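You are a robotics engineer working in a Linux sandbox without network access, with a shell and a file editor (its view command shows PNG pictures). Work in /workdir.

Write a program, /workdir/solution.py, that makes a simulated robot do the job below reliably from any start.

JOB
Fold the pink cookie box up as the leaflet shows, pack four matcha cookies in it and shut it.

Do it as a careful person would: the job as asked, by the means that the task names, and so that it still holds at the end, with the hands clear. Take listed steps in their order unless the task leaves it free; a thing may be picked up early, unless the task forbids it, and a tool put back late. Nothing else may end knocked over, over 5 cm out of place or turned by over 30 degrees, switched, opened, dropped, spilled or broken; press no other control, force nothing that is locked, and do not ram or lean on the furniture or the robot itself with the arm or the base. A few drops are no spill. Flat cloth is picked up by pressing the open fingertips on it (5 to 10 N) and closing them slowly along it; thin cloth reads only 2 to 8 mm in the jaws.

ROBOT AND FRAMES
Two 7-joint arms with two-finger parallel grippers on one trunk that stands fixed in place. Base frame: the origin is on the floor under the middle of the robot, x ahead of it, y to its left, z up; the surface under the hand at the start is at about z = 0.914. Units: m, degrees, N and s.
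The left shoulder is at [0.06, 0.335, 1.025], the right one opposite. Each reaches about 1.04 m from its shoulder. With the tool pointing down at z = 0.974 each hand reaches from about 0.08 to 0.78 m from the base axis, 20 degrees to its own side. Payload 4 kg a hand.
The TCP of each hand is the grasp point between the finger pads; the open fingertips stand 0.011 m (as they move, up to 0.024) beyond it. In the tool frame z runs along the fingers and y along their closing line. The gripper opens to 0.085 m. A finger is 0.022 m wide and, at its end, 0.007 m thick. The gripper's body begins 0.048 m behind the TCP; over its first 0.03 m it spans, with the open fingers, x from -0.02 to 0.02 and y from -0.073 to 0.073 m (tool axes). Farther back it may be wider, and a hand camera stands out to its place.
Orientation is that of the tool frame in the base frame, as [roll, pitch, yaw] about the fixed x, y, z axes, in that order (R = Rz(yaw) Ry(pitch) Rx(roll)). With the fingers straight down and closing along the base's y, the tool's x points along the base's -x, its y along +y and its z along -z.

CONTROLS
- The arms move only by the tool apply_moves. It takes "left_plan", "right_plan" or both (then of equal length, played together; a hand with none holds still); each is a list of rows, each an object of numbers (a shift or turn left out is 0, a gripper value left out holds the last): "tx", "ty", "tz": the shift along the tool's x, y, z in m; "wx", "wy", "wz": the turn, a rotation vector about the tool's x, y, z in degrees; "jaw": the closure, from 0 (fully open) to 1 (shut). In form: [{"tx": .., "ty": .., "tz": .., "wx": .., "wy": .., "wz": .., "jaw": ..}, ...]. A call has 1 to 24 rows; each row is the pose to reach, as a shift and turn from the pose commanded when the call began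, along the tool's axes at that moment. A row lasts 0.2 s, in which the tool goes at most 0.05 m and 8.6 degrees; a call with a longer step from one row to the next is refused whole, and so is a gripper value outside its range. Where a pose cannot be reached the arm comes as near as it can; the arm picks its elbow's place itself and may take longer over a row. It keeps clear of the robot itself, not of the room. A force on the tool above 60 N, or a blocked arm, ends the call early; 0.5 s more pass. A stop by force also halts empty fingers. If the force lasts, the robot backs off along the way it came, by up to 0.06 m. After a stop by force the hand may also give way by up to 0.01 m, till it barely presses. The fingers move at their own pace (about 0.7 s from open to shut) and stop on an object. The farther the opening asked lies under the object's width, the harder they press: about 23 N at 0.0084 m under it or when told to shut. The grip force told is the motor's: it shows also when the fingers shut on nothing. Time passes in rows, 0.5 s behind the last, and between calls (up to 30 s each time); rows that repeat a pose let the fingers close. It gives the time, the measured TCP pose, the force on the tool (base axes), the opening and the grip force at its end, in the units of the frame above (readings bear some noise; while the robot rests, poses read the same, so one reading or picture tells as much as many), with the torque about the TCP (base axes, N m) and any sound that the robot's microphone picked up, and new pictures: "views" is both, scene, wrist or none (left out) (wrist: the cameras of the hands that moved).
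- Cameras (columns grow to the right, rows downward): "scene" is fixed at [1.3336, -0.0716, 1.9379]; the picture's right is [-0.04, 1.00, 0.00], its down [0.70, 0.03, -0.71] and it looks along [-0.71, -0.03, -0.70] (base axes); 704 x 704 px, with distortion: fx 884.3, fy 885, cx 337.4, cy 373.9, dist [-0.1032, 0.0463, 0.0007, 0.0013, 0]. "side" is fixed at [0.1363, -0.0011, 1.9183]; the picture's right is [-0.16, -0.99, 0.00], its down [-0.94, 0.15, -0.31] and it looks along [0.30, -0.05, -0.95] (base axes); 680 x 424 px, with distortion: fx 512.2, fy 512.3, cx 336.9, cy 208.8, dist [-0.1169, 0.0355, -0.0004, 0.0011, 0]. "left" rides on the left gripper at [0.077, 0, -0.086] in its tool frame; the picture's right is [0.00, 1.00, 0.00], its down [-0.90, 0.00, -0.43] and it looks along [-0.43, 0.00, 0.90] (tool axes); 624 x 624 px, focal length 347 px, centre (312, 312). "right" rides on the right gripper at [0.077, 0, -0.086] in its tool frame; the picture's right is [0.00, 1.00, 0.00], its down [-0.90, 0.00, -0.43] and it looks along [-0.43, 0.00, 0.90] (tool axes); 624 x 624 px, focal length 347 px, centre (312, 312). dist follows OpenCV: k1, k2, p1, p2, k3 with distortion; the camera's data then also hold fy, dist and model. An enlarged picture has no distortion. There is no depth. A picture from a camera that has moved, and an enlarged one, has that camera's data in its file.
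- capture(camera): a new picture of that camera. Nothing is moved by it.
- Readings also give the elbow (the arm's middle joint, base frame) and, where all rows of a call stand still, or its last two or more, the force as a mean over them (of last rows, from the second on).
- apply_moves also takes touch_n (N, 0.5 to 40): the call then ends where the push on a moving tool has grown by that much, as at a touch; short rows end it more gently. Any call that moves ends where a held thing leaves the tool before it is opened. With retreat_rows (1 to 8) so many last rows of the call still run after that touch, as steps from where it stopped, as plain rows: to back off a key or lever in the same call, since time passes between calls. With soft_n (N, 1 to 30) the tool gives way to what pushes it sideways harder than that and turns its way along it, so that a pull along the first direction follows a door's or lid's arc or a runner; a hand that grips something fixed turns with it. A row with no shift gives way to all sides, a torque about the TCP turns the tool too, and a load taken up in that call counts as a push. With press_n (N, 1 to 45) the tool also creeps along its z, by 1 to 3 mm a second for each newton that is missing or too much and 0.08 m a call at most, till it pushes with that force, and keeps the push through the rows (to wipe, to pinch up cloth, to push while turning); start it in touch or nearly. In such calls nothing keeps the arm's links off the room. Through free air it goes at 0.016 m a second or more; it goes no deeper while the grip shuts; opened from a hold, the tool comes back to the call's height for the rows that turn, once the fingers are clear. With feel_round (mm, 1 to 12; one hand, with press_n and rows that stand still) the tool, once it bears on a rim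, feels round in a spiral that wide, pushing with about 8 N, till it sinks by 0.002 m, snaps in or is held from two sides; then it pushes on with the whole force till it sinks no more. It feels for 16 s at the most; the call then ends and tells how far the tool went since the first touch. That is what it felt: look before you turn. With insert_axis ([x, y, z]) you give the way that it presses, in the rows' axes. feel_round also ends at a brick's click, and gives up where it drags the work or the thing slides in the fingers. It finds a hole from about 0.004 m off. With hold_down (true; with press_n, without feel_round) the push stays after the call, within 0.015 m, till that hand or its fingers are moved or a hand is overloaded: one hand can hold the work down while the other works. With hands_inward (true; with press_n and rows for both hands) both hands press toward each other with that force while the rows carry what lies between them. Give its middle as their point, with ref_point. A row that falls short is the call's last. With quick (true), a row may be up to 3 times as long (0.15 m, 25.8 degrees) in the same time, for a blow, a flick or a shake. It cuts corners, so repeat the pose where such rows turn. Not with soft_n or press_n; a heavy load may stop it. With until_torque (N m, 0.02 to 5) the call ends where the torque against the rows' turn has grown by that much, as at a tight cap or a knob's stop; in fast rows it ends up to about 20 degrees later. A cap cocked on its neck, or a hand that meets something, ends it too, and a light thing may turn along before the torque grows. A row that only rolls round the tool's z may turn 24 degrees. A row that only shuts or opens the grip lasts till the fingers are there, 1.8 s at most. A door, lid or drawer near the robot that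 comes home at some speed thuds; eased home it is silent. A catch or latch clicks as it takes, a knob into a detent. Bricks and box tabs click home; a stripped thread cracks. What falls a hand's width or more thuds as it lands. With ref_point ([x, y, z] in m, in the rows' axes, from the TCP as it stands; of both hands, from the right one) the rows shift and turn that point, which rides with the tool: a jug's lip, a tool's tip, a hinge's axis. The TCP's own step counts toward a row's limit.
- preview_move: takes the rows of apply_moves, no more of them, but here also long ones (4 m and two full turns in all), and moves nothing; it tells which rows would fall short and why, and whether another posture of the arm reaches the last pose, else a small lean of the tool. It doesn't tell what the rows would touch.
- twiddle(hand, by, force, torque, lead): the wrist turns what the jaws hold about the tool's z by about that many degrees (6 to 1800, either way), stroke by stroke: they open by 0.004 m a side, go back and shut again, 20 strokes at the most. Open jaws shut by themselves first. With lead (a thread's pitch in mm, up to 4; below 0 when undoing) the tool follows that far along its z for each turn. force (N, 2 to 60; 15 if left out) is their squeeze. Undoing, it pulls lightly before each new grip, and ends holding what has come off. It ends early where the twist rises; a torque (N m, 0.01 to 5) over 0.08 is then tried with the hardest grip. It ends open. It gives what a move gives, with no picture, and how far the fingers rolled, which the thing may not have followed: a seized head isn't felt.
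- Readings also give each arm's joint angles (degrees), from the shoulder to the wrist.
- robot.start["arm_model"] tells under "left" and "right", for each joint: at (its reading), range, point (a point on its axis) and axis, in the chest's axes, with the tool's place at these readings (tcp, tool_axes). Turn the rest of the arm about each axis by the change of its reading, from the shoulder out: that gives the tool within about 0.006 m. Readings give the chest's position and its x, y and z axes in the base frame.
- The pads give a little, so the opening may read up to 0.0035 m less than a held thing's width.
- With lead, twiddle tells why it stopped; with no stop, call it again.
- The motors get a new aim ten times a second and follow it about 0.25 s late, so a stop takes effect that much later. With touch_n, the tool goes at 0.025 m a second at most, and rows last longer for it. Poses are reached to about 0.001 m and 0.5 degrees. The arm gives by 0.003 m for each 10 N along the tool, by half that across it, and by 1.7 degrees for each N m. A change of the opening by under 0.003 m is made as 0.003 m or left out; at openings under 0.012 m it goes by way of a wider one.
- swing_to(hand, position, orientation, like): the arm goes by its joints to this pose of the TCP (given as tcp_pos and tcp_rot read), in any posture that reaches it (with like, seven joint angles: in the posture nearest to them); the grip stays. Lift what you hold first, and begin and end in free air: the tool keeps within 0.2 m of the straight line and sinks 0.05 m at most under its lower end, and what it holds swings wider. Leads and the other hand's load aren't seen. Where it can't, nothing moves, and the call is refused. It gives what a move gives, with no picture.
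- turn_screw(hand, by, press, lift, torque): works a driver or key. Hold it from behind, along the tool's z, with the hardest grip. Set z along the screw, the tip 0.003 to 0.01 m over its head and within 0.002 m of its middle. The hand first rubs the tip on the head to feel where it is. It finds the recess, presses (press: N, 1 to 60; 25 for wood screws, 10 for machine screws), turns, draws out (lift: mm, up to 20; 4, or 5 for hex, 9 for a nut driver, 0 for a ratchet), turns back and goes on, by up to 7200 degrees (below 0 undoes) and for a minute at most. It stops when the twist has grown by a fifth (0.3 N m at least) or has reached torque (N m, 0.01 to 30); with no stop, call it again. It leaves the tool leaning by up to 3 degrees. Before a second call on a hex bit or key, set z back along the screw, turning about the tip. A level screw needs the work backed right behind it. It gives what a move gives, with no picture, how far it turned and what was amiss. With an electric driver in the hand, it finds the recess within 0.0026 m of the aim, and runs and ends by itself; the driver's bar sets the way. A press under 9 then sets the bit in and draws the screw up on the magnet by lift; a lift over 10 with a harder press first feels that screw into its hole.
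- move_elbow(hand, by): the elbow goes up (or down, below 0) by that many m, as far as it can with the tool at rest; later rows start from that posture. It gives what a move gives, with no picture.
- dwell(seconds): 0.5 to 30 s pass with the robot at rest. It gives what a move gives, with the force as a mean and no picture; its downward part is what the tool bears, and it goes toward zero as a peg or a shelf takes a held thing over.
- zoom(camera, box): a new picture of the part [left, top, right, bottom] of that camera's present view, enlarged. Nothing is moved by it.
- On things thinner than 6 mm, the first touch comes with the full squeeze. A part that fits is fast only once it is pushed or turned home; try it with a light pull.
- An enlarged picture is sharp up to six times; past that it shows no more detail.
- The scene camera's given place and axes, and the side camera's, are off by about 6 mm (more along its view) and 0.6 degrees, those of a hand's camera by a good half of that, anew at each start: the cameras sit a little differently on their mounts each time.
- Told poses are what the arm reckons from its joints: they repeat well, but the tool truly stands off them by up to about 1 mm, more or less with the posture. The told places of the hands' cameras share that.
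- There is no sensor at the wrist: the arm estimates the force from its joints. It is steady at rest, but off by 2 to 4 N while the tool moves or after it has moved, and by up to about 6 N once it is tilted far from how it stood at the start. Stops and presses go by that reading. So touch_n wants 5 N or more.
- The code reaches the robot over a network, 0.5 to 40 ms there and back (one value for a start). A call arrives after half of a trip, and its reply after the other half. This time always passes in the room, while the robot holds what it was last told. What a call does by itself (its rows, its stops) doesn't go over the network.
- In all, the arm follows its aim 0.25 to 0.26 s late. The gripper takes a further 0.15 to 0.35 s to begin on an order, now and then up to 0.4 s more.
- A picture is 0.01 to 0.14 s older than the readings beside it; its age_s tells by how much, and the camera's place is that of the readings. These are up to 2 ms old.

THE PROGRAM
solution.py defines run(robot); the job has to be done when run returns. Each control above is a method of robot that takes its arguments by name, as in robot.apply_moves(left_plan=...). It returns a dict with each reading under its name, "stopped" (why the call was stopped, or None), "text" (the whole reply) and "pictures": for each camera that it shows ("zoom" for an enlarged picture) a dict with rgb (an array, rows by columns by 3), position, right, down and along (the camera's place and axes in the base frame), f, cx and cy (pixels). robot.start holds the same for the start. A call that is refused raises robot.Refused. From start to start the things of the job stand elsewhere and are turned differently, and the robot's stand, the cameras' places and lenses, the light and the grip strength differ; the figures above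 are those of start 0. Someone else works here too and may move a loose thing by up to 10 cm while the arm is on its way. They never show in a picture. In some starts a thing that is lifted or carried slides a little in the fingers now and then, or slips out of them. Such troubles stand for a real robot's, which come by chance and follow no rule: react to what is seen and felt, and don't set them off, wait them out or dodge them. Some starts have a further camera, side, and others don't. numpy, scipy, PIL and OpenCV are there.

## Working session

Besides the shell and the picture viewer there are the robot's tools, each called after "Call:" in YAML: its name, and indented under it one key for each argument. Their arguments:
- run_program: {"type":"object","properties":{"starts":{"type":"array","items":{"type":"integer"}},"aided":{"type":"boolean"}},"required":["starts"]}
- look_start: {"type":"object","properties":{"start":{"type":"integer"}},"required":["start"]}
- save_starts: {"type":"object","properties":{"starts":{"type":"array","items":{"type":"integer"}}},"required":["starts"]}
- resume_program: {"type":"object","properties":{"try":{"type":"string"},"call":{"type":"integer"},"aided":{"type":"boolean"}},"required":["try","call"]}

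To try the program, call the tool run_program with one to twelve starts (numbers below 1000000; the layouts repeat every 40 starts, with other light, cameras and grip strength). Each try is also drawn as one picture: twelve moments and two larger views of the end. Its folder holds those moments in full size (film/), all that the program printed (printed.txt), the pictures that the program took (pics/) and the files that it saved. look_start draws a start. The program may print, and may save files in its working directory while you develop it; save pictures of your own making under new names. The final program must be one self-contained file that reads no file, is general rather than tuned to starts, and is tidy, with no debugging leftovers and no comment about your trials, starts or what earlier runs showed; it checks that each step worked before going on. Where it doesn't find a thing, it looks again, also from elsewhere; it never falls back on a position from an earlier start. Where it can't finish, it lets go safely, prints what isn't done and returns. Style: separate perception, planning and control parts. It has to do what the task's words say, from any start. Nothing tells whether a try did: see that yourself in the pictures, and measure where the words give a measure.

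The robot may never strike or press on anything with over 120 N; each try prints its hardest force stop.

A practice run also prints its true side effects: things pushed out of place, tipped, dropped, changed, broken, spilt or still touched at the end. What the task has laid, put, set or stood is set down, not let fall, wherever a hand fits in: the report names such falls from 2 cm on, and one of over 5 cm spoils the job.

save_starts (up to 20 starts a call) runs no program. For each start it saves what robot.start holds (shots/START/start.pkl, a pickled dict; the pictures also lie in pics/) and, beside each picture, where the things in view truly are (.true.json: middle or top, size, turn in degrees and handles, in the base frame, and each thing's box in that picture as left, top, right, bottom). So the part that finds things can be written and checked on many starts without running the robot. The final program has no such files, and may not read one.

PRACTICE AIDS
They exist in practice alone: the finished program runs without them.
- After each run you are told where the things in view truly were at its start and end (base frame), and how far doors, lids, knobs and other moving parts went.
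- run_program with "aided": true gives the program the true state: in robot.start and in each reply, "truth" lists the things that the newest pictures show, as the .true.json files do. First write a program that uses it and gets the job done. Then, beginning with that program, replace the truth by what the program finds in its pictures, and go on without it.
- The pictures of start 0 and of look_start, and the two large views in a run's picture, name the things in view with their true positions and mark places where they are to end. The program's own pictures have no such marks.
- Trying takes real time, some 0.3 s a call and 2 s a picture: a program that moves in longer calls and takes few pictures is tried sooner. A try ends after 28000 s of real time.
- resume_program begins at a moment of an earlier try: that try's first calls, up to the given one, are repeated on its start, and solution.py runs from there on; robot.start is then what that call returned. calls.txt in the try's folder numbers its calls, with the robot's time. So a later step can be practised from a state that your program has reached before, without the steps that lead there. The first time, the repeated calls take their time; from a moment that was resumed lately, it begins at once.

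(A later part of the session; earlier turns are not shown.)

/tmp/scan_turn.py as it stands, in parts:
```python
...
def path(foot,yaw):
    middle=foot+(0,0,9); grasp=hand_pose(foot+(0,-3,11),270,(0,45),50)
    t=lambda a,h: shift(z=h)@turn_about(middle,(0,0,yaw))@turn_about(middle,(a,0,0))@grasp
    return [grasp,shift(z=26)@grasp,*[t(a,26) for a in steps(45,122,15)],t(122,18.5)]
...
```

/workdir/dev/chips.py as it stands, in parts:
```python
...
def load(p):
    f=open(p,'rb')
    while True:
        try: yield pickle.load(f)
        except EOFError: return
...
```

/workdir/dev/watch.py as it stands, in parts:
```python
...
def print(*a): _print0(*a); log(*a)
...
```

View /workdir/v/068_both.png

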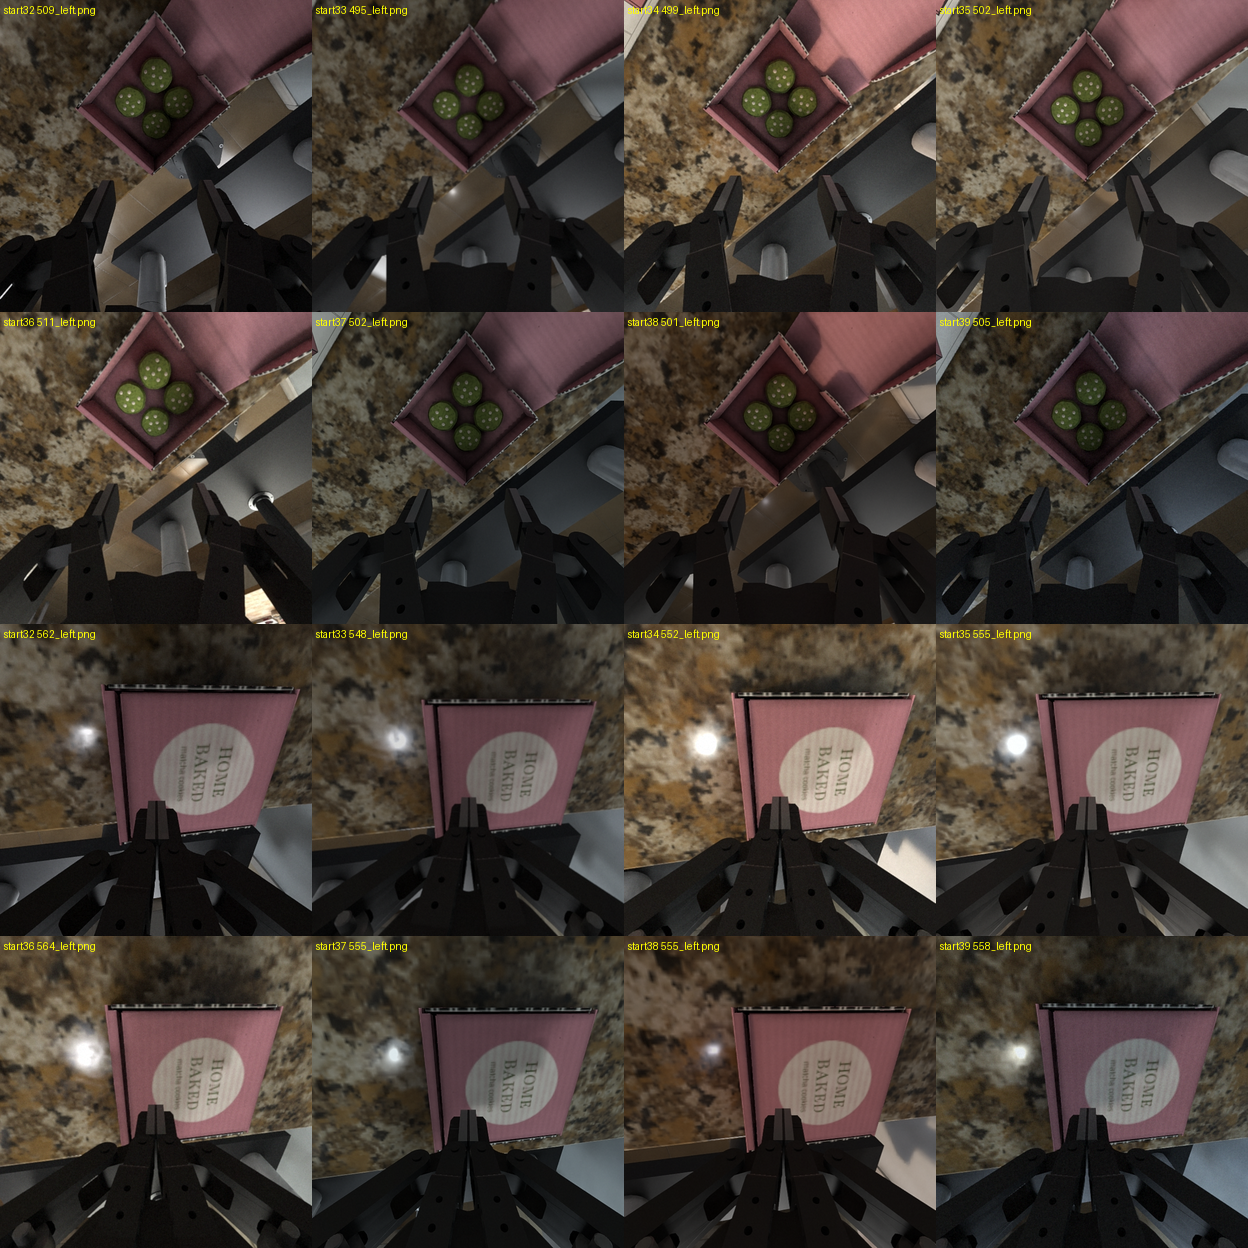

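```bash
cd /workdir && python3 - <<'E'
import glob,os,json,numpy as np
from PIL import Image,ImageDraw
def seq(d):
    P=sorted(glob.glob(d+'/pics/*.json'),key=lambda p:int(os.path.basename(p).split('_')[0]))
    out=[]
    for i,p in enumerate(P):
        c=os.path.basename(p)[:-5].split('_')[1]
        nxt=os.path.basename(P[i+1])[:-5].split('_')[1] if i+1<len(P) else ''
        if c in('left','right'): out.append((c[0].upper() if nxt in('scene','side') else c[0],p[:-5]+'.png'))
    return out
S=250
rows=[]
for d,pat in (('067_start23','LllLl'),('067_start24','LllLl'),('068_start34','LllLl'),('067_start25','LlLll'),('068_start32','LlLll')):
    q=seq('runs/'+d); s=''.join(c for c,_ in q); i=s.index(pat,40)
    rows.append([(d,p) for _,p in q[i:i+5]])
    nums=[int(os.path.basename(p).split('_')[0]) for _,p in q[i:i+5]]
    print(d,nums)
W=Image.new('RGB',(5*S,5*S))
for r,row in enumerate(rows):
    for c,(d,p) in enumerate(row):
        im=Image.open(p).convert('RGB').resize((S,S),Image.LANCZOS); ImageDraw.Draw(im).text((3,3),d[4:]+' '+os.path.basename(p),fill='yellow'); W.paste(im,(c*S,r*S))
W.save('v/retakes.png')
E
for d in 067_start23 067_start24 068_start34; do echo == $d; awk '$2>590 && $2<730 {printf "%s:%s:%s ", $1,$2,substr($4,1,3)}' runs/$d/calls.txt; echo; done
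```

```text
067_start23 [481, 486, 488, 490, 495]
067_start24 [458, 463, 465, 467, 472]
068_start34 [410, 418, 420, 425, 430]
067_start25 [487, 493, 495, 500, 502]
068_start32 [446, 451, 453, 458, 460]
== 067_start23
390:590.9:app 391:592.5:app 392:592.5:cap 393:592.6:cap 394:592.6:cap 395:594.4:app 396:598.9:app 397:598.9:cap 398:599.0:cap 399:599.0:cap 400:600.4:app 401:604.1:app 402:605.4:swi 403:606.4:dwe 404:607.1:app 405:607.1:cap 406:608.5:app 407:608.5:cap 408:609.7:app 409:611.8:app 410:614.7:app 411:614.8:cap 412:614.8:cap 413:614.8:cap 414:619.7:app 415:620.8:app 416:622.9:app 417:624.4:app 418:624.4:cap 419:624.5:cap 420:624.5:cap 421:627.8:app 422:628.5:app 423:628.5:cap 424:629.8:app 425:629.8:cap 426:631.0:app 427:633.0:app 428:635.9:app 429:635.9:cap 430:635.9:cap 431:636.0:cap 432:640.2:app 433:641.3:app 434:643.2:app 435:644.7:app 436:644.7:cap 437:644.8:cap 438:644.8:cap 439:648.8:app 440:649.5:app 441:649.5:cap 442:650.7:app 443:650.7:cap 444:651.9:app 445:653.8:app 446:656.7:app 447:656.8:cap 448:656.8:cap 449:656.8:cap 450:660.3:app 451:661.2:app 452:663.1:app 453:664.6:app 454:664.6:cap 455:664.7:cap 456:664.7:cap 457:668.7:app 458:669.4:app 459:669.5:cap 460:670.6:app 461:670.7:cap 462:672.3:app 463:672.3:cap 464:672.3:cap 465:672.4:cap 466:675.7:app 467:676.5:app 468:676.5:cap 469:677.7:app 470:677.7:cap 471:678.9:app 472:681.0:app 473:683.7:app 474:683.7:cap 475:683.7:cap 476:683.8:cap 477:687.2:app 478:688.1:app 479:690.0:app 480:692.3:app 481:692.3:cap 482:692.4:cap 483:692.4:cap 484:695.6:app 485:697.5:swi 486:698.5:dwe 487:698.5:cap 488:698.6:cap 489:698.6:cap 490:701.1:app 491:702.0:app 492:706.9:app 493:708.6:swi 494:709.6:dwe 495:709.6:cap 496:709.6:cap 497:709.7:cap 498:711.1:app 499:716.5:app 500:720.8:app 501:729.3:dwe 
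== 067_start24
384:594.4:app 385:595.7:app 386:595.7:cap 387:595.8:cap 388:595.8:cap 389:597.8:app 390:599.1:app 391:599.8:app 392:604.6:app 393:606.4:swi 394:607.4:dwe 395:610.7:app 396:610.8:cap 397:610.8:cap 398:610.9:cap 399:612.7:app 400:618.2:app 401:619.5:app 402:621.1:app 403:621.1:cap 404:621.1:cap 405:621.2:cap 406:623.1:app 407:627.6:app 408:627.7:cap 409:627.7:cap 410:627.8:cap 411:629.8:app 412:633.7:app 413:635.1:swi 414:636.1:dwe 415:636.8:app 416:636.8:cap 417:638.1:app 418:638.1:cap 419:639.3:app 420:641.7:app 421:644.6:app 422:644.6:cap 423:644.7:cap 424:644.8:cap 425:649.0:app 426:650.0:app 427:651.9:app 428:653.4:app 429:653.5:cap 430:653.5:cap 431:653.6:cap 432:657.6:app 433:659.1:app 434:659.1:cap 435:660.3:app 436:660.4:cap 437:662.1:app 438:662.1:cap 439:662.2:cap 440:662.2:cap 441:664.7:app 442:665.5:app 443:665.5:cap 444:666.7:app 445:666.7:cap 446:668.0:app 447:669.9:app 448:672.8:app 449:672.9:cap 450:672.9:cap 451:673.0:cap 452:677.2:app 453:678.2:app 454:680.1:app 455:681.6:app 456:681.7:cap 457:681.7:cap 458:681.8:cap 459:685.7:app 460:686.5:app 461:686.5:cap 462:687.7:app 463:687.7:cap 464:688.9:app 465:690.9:app 466:693.8:app 467:693.8:cap 468:693.9:cap 469:694.0:cap 470:697.4:app 471:698.4:app 472:700.1:app 473:701.6:app 474:701.7:cap 475:701.7:cap 476:701.8:cap 477:705.8:app 478:706.5:app 479:706.5:cap 480:707.8:app 481:707.8:cap 482:709.0:app 483:711.1:app 484:713.7:app 485:713.7:cap 486:713.8:cap 487:713.8:cap 488:717.3:app 489:718.2:app 490:720.1:app 491:722.4:app 492:722.4:cap 493:722.5:cap 494:722.5:cap 495:725.8:app 496:727.6:swi 497:728.6:dwe 498:728.6:cap 499:728.7:cap 500:728.8:cap 
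== 068_start34
401:592.3:app 402:593.0:app 403:593.0:cap 404:594.2:app 405:594.3:cap 406:595.5:app 407:597.6:app 408:600.5:app 409:600.5:cap 410:600.6:cap 411:600.6:cap 412:604.9:app 413:605.8:app 414:607.7:app 415:609.4:app 416:609.4:cap 417:609.4:cap 418:609.5:cap 419:610.6:app 420:614.1:app 421:614.8:app 422:614.8:cap 423:616.1:app 424:616.1:cap 425:617.3:app 426:619.2:app 427:622.6:app 428:622.6:cap 429:622.6:cap 430:622.7:cap 431:626.9:app 432:627.9:app 433:629.8:app 434:631.3:app 435:631.3:cap 436:631.3:cap 437:631.4:cap 438:632.6:app 439:636.1:app 440:636.8:app 441:636.8:cap 442:638.0:app 443:638.1:cap 444:639.3:app 445:641.2:app 446:644.1:app 447:644.1:cap 448:644.2:cap 449:644.2:cap 450:647.9:app 451:648.8:app 452:650.7:app 453:652.5:app 454:652.5:cap 455:652.5:cap 456:652.5:cap 457:656.4:app 458:657.1:app 459:657.1:cap 460:658.4:app 461:658.4:cap 462:659.6:app 463:661.5:app 464:664.8:app 465:664.8:cap 466:664.9:cap 467:664.9:cap 468:668.6:app 469:669.5:app 470:671.4:app 471:673.1:app 472:673.1:cap 473:673.2:cap 474:673.2:cap 475:676.3:app 476:677.6:swi 477:678.7:dwe 478:678.7:cap 479:678.7:cap 480:678.8:cap 481:681.6:app 482:682.6:app 483:687.5:app 484:689.2:swi 485:690.2:dwe 486:690.2:cap 487:690.3:cap 488:690.3:cap 489:692.1:app 490:697.4:app 491:701.8:app 492:710.3:dwe 493:711.6:app 494:713.9:app 495:714.6:app 496:718.7:app 497:718.7:cap 498:718.8:cap 499:718.8:cap 500:722.3:app 501:723.4:app 502:725.5:app 503:727.0:app 504:729.0:app 
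```

View /workdir/v/retakes.png

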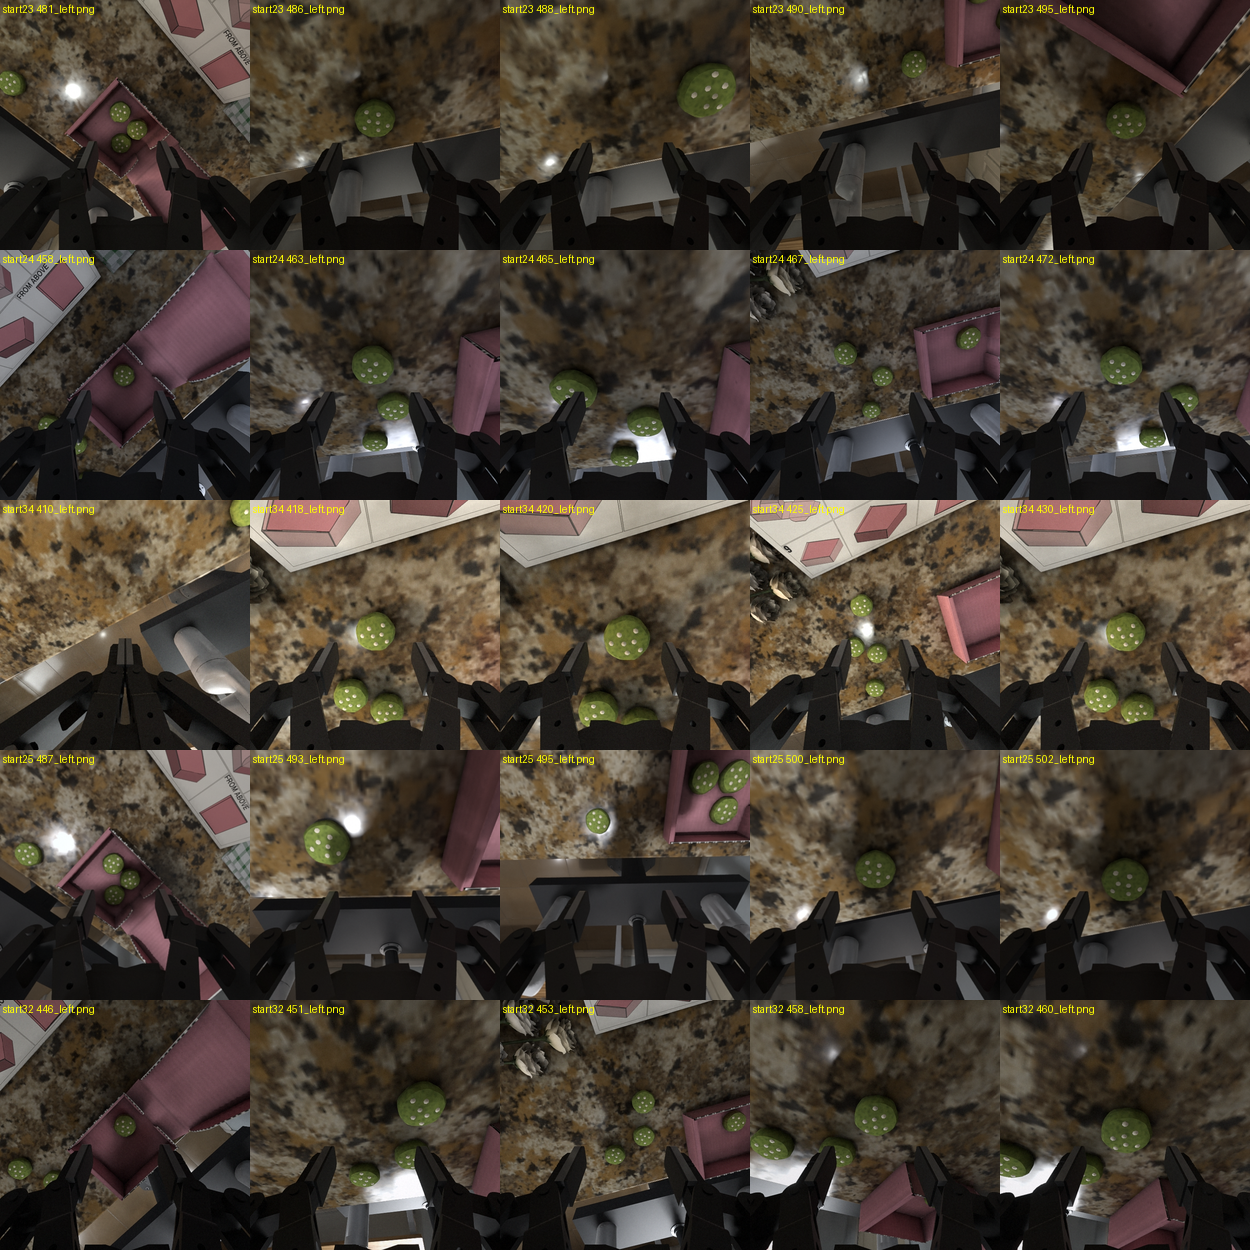

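```bash
cd /workdir && awk '$2>568 && $2<604 {printf "%s:%s:%s ", $1,$2,substr($4,1,3)}' runs/068_start34/calls.txt; echo; python3 - <<'E'
import glob,os,json
from PIL import Image,ImageDraw
def seq(d):
    P=sorted(glob.glob(d+'/pics/*.json'),key=lambda p:int(os.path.basename(p).split('_')[0]))
    return [p[:-5]+'.png' for p in P if p.endswith(('left.json','right.json'))]
S=180
rows=[(d,seq('runs/'+d)[a:a+8]) for d,a in (('067_start20',29),('067_start28',29),('068_start36',29),('067_start31',28))]+[('067_start24',seq('runs/067_start24')[9:17])]
W=Image.new('RGB',(8*S,len(rows)*S))
for r,(d,row) in enumerate(rows):
    for c,p in enumerate(row):
        im=Image.open(p).convert('RGB').resize((S,S),Image.LANCZOS); ImageDraw.Draw(im).text((3,3),d[4:]+' '+os.path.basename(p),fill='yellow'); W.paste(im,(c*S,r*S))
W.save('v/refolds.png')
for n in (418,420,430,432):
    f=glob.glob(f'runs/068_start34/pics/{n}_left.json')
    if f: print(n,json.load(open(f[0]))['position'])
E
```

```text
381:568.7:app 382:573.2:app 383:573.2:cap 384:573.2:cap 385:573.3:cap 386:575.1:app 387:578.6:app 388:579.9:swi 389:580.9:dwe 390:581.6:app 391:581.6:cap 392:582.8:app 393:582.8:cap 394:584.0:app 395:586.1:app 396:587.6:app 397:589.3:app 398:589.3:cap 399:589.4:cap 400:589.4:cap 401:592.3:app 402:593.0:app 403:593.0:cap 404:594.2:app 405:594.3:cap 406:595.5:app 407:597.6:app 408:600.5:app 409:600.5:cap 410:600.6:cap 411:600.6:cap 
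418 [0.636, 0.1317, 1.0948]
420 [0.6353, 0.1332, 1.0674]
430 [0.6364, 0.1327, 1.0945]
432 [0.6348, 0.1335, 1.0675]
```

View /workdir/v/refolds.png

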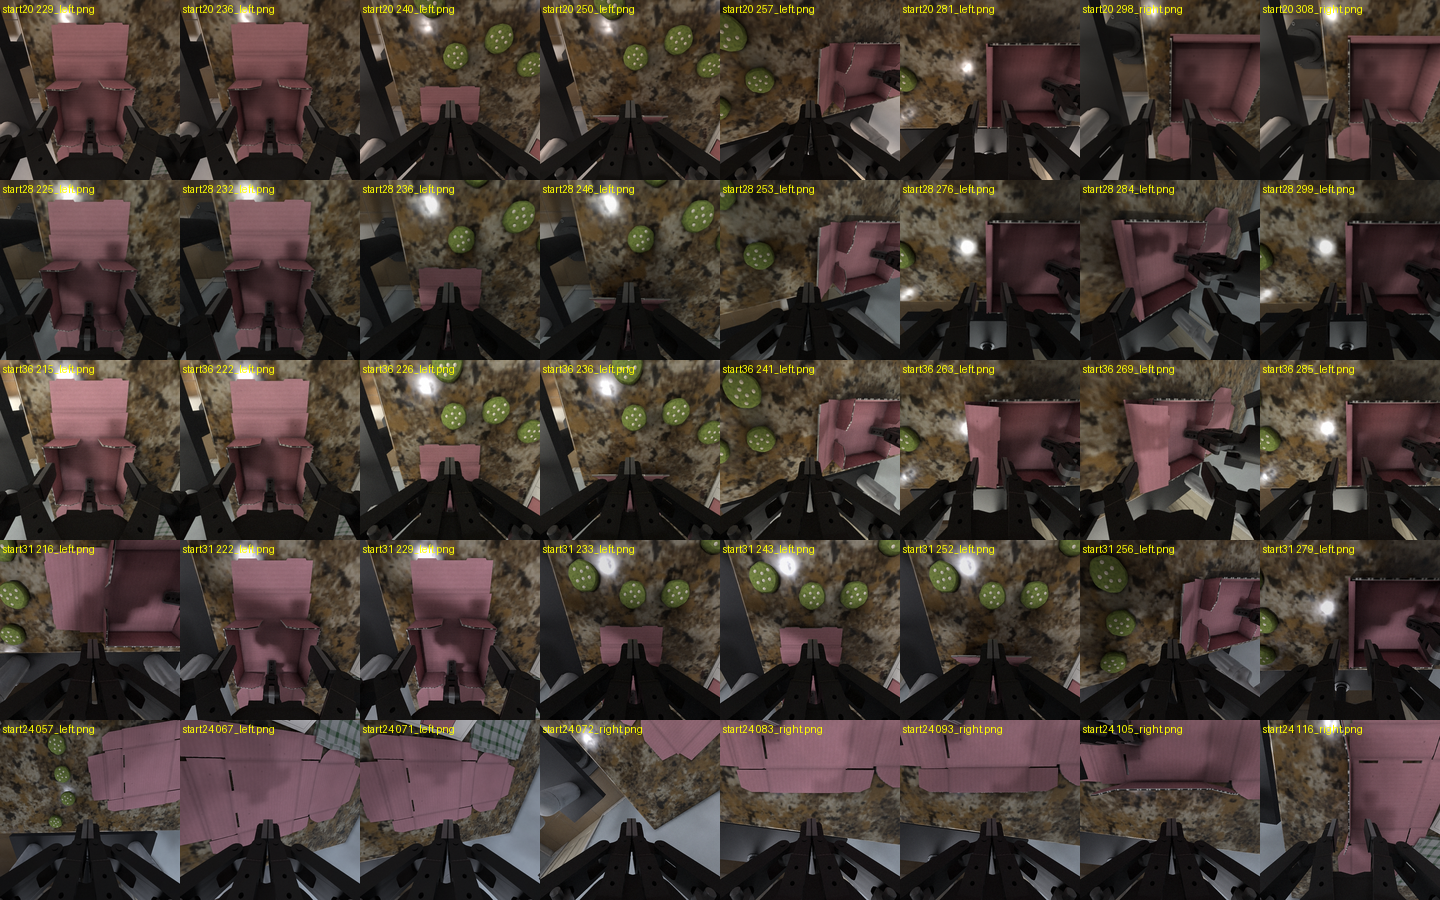

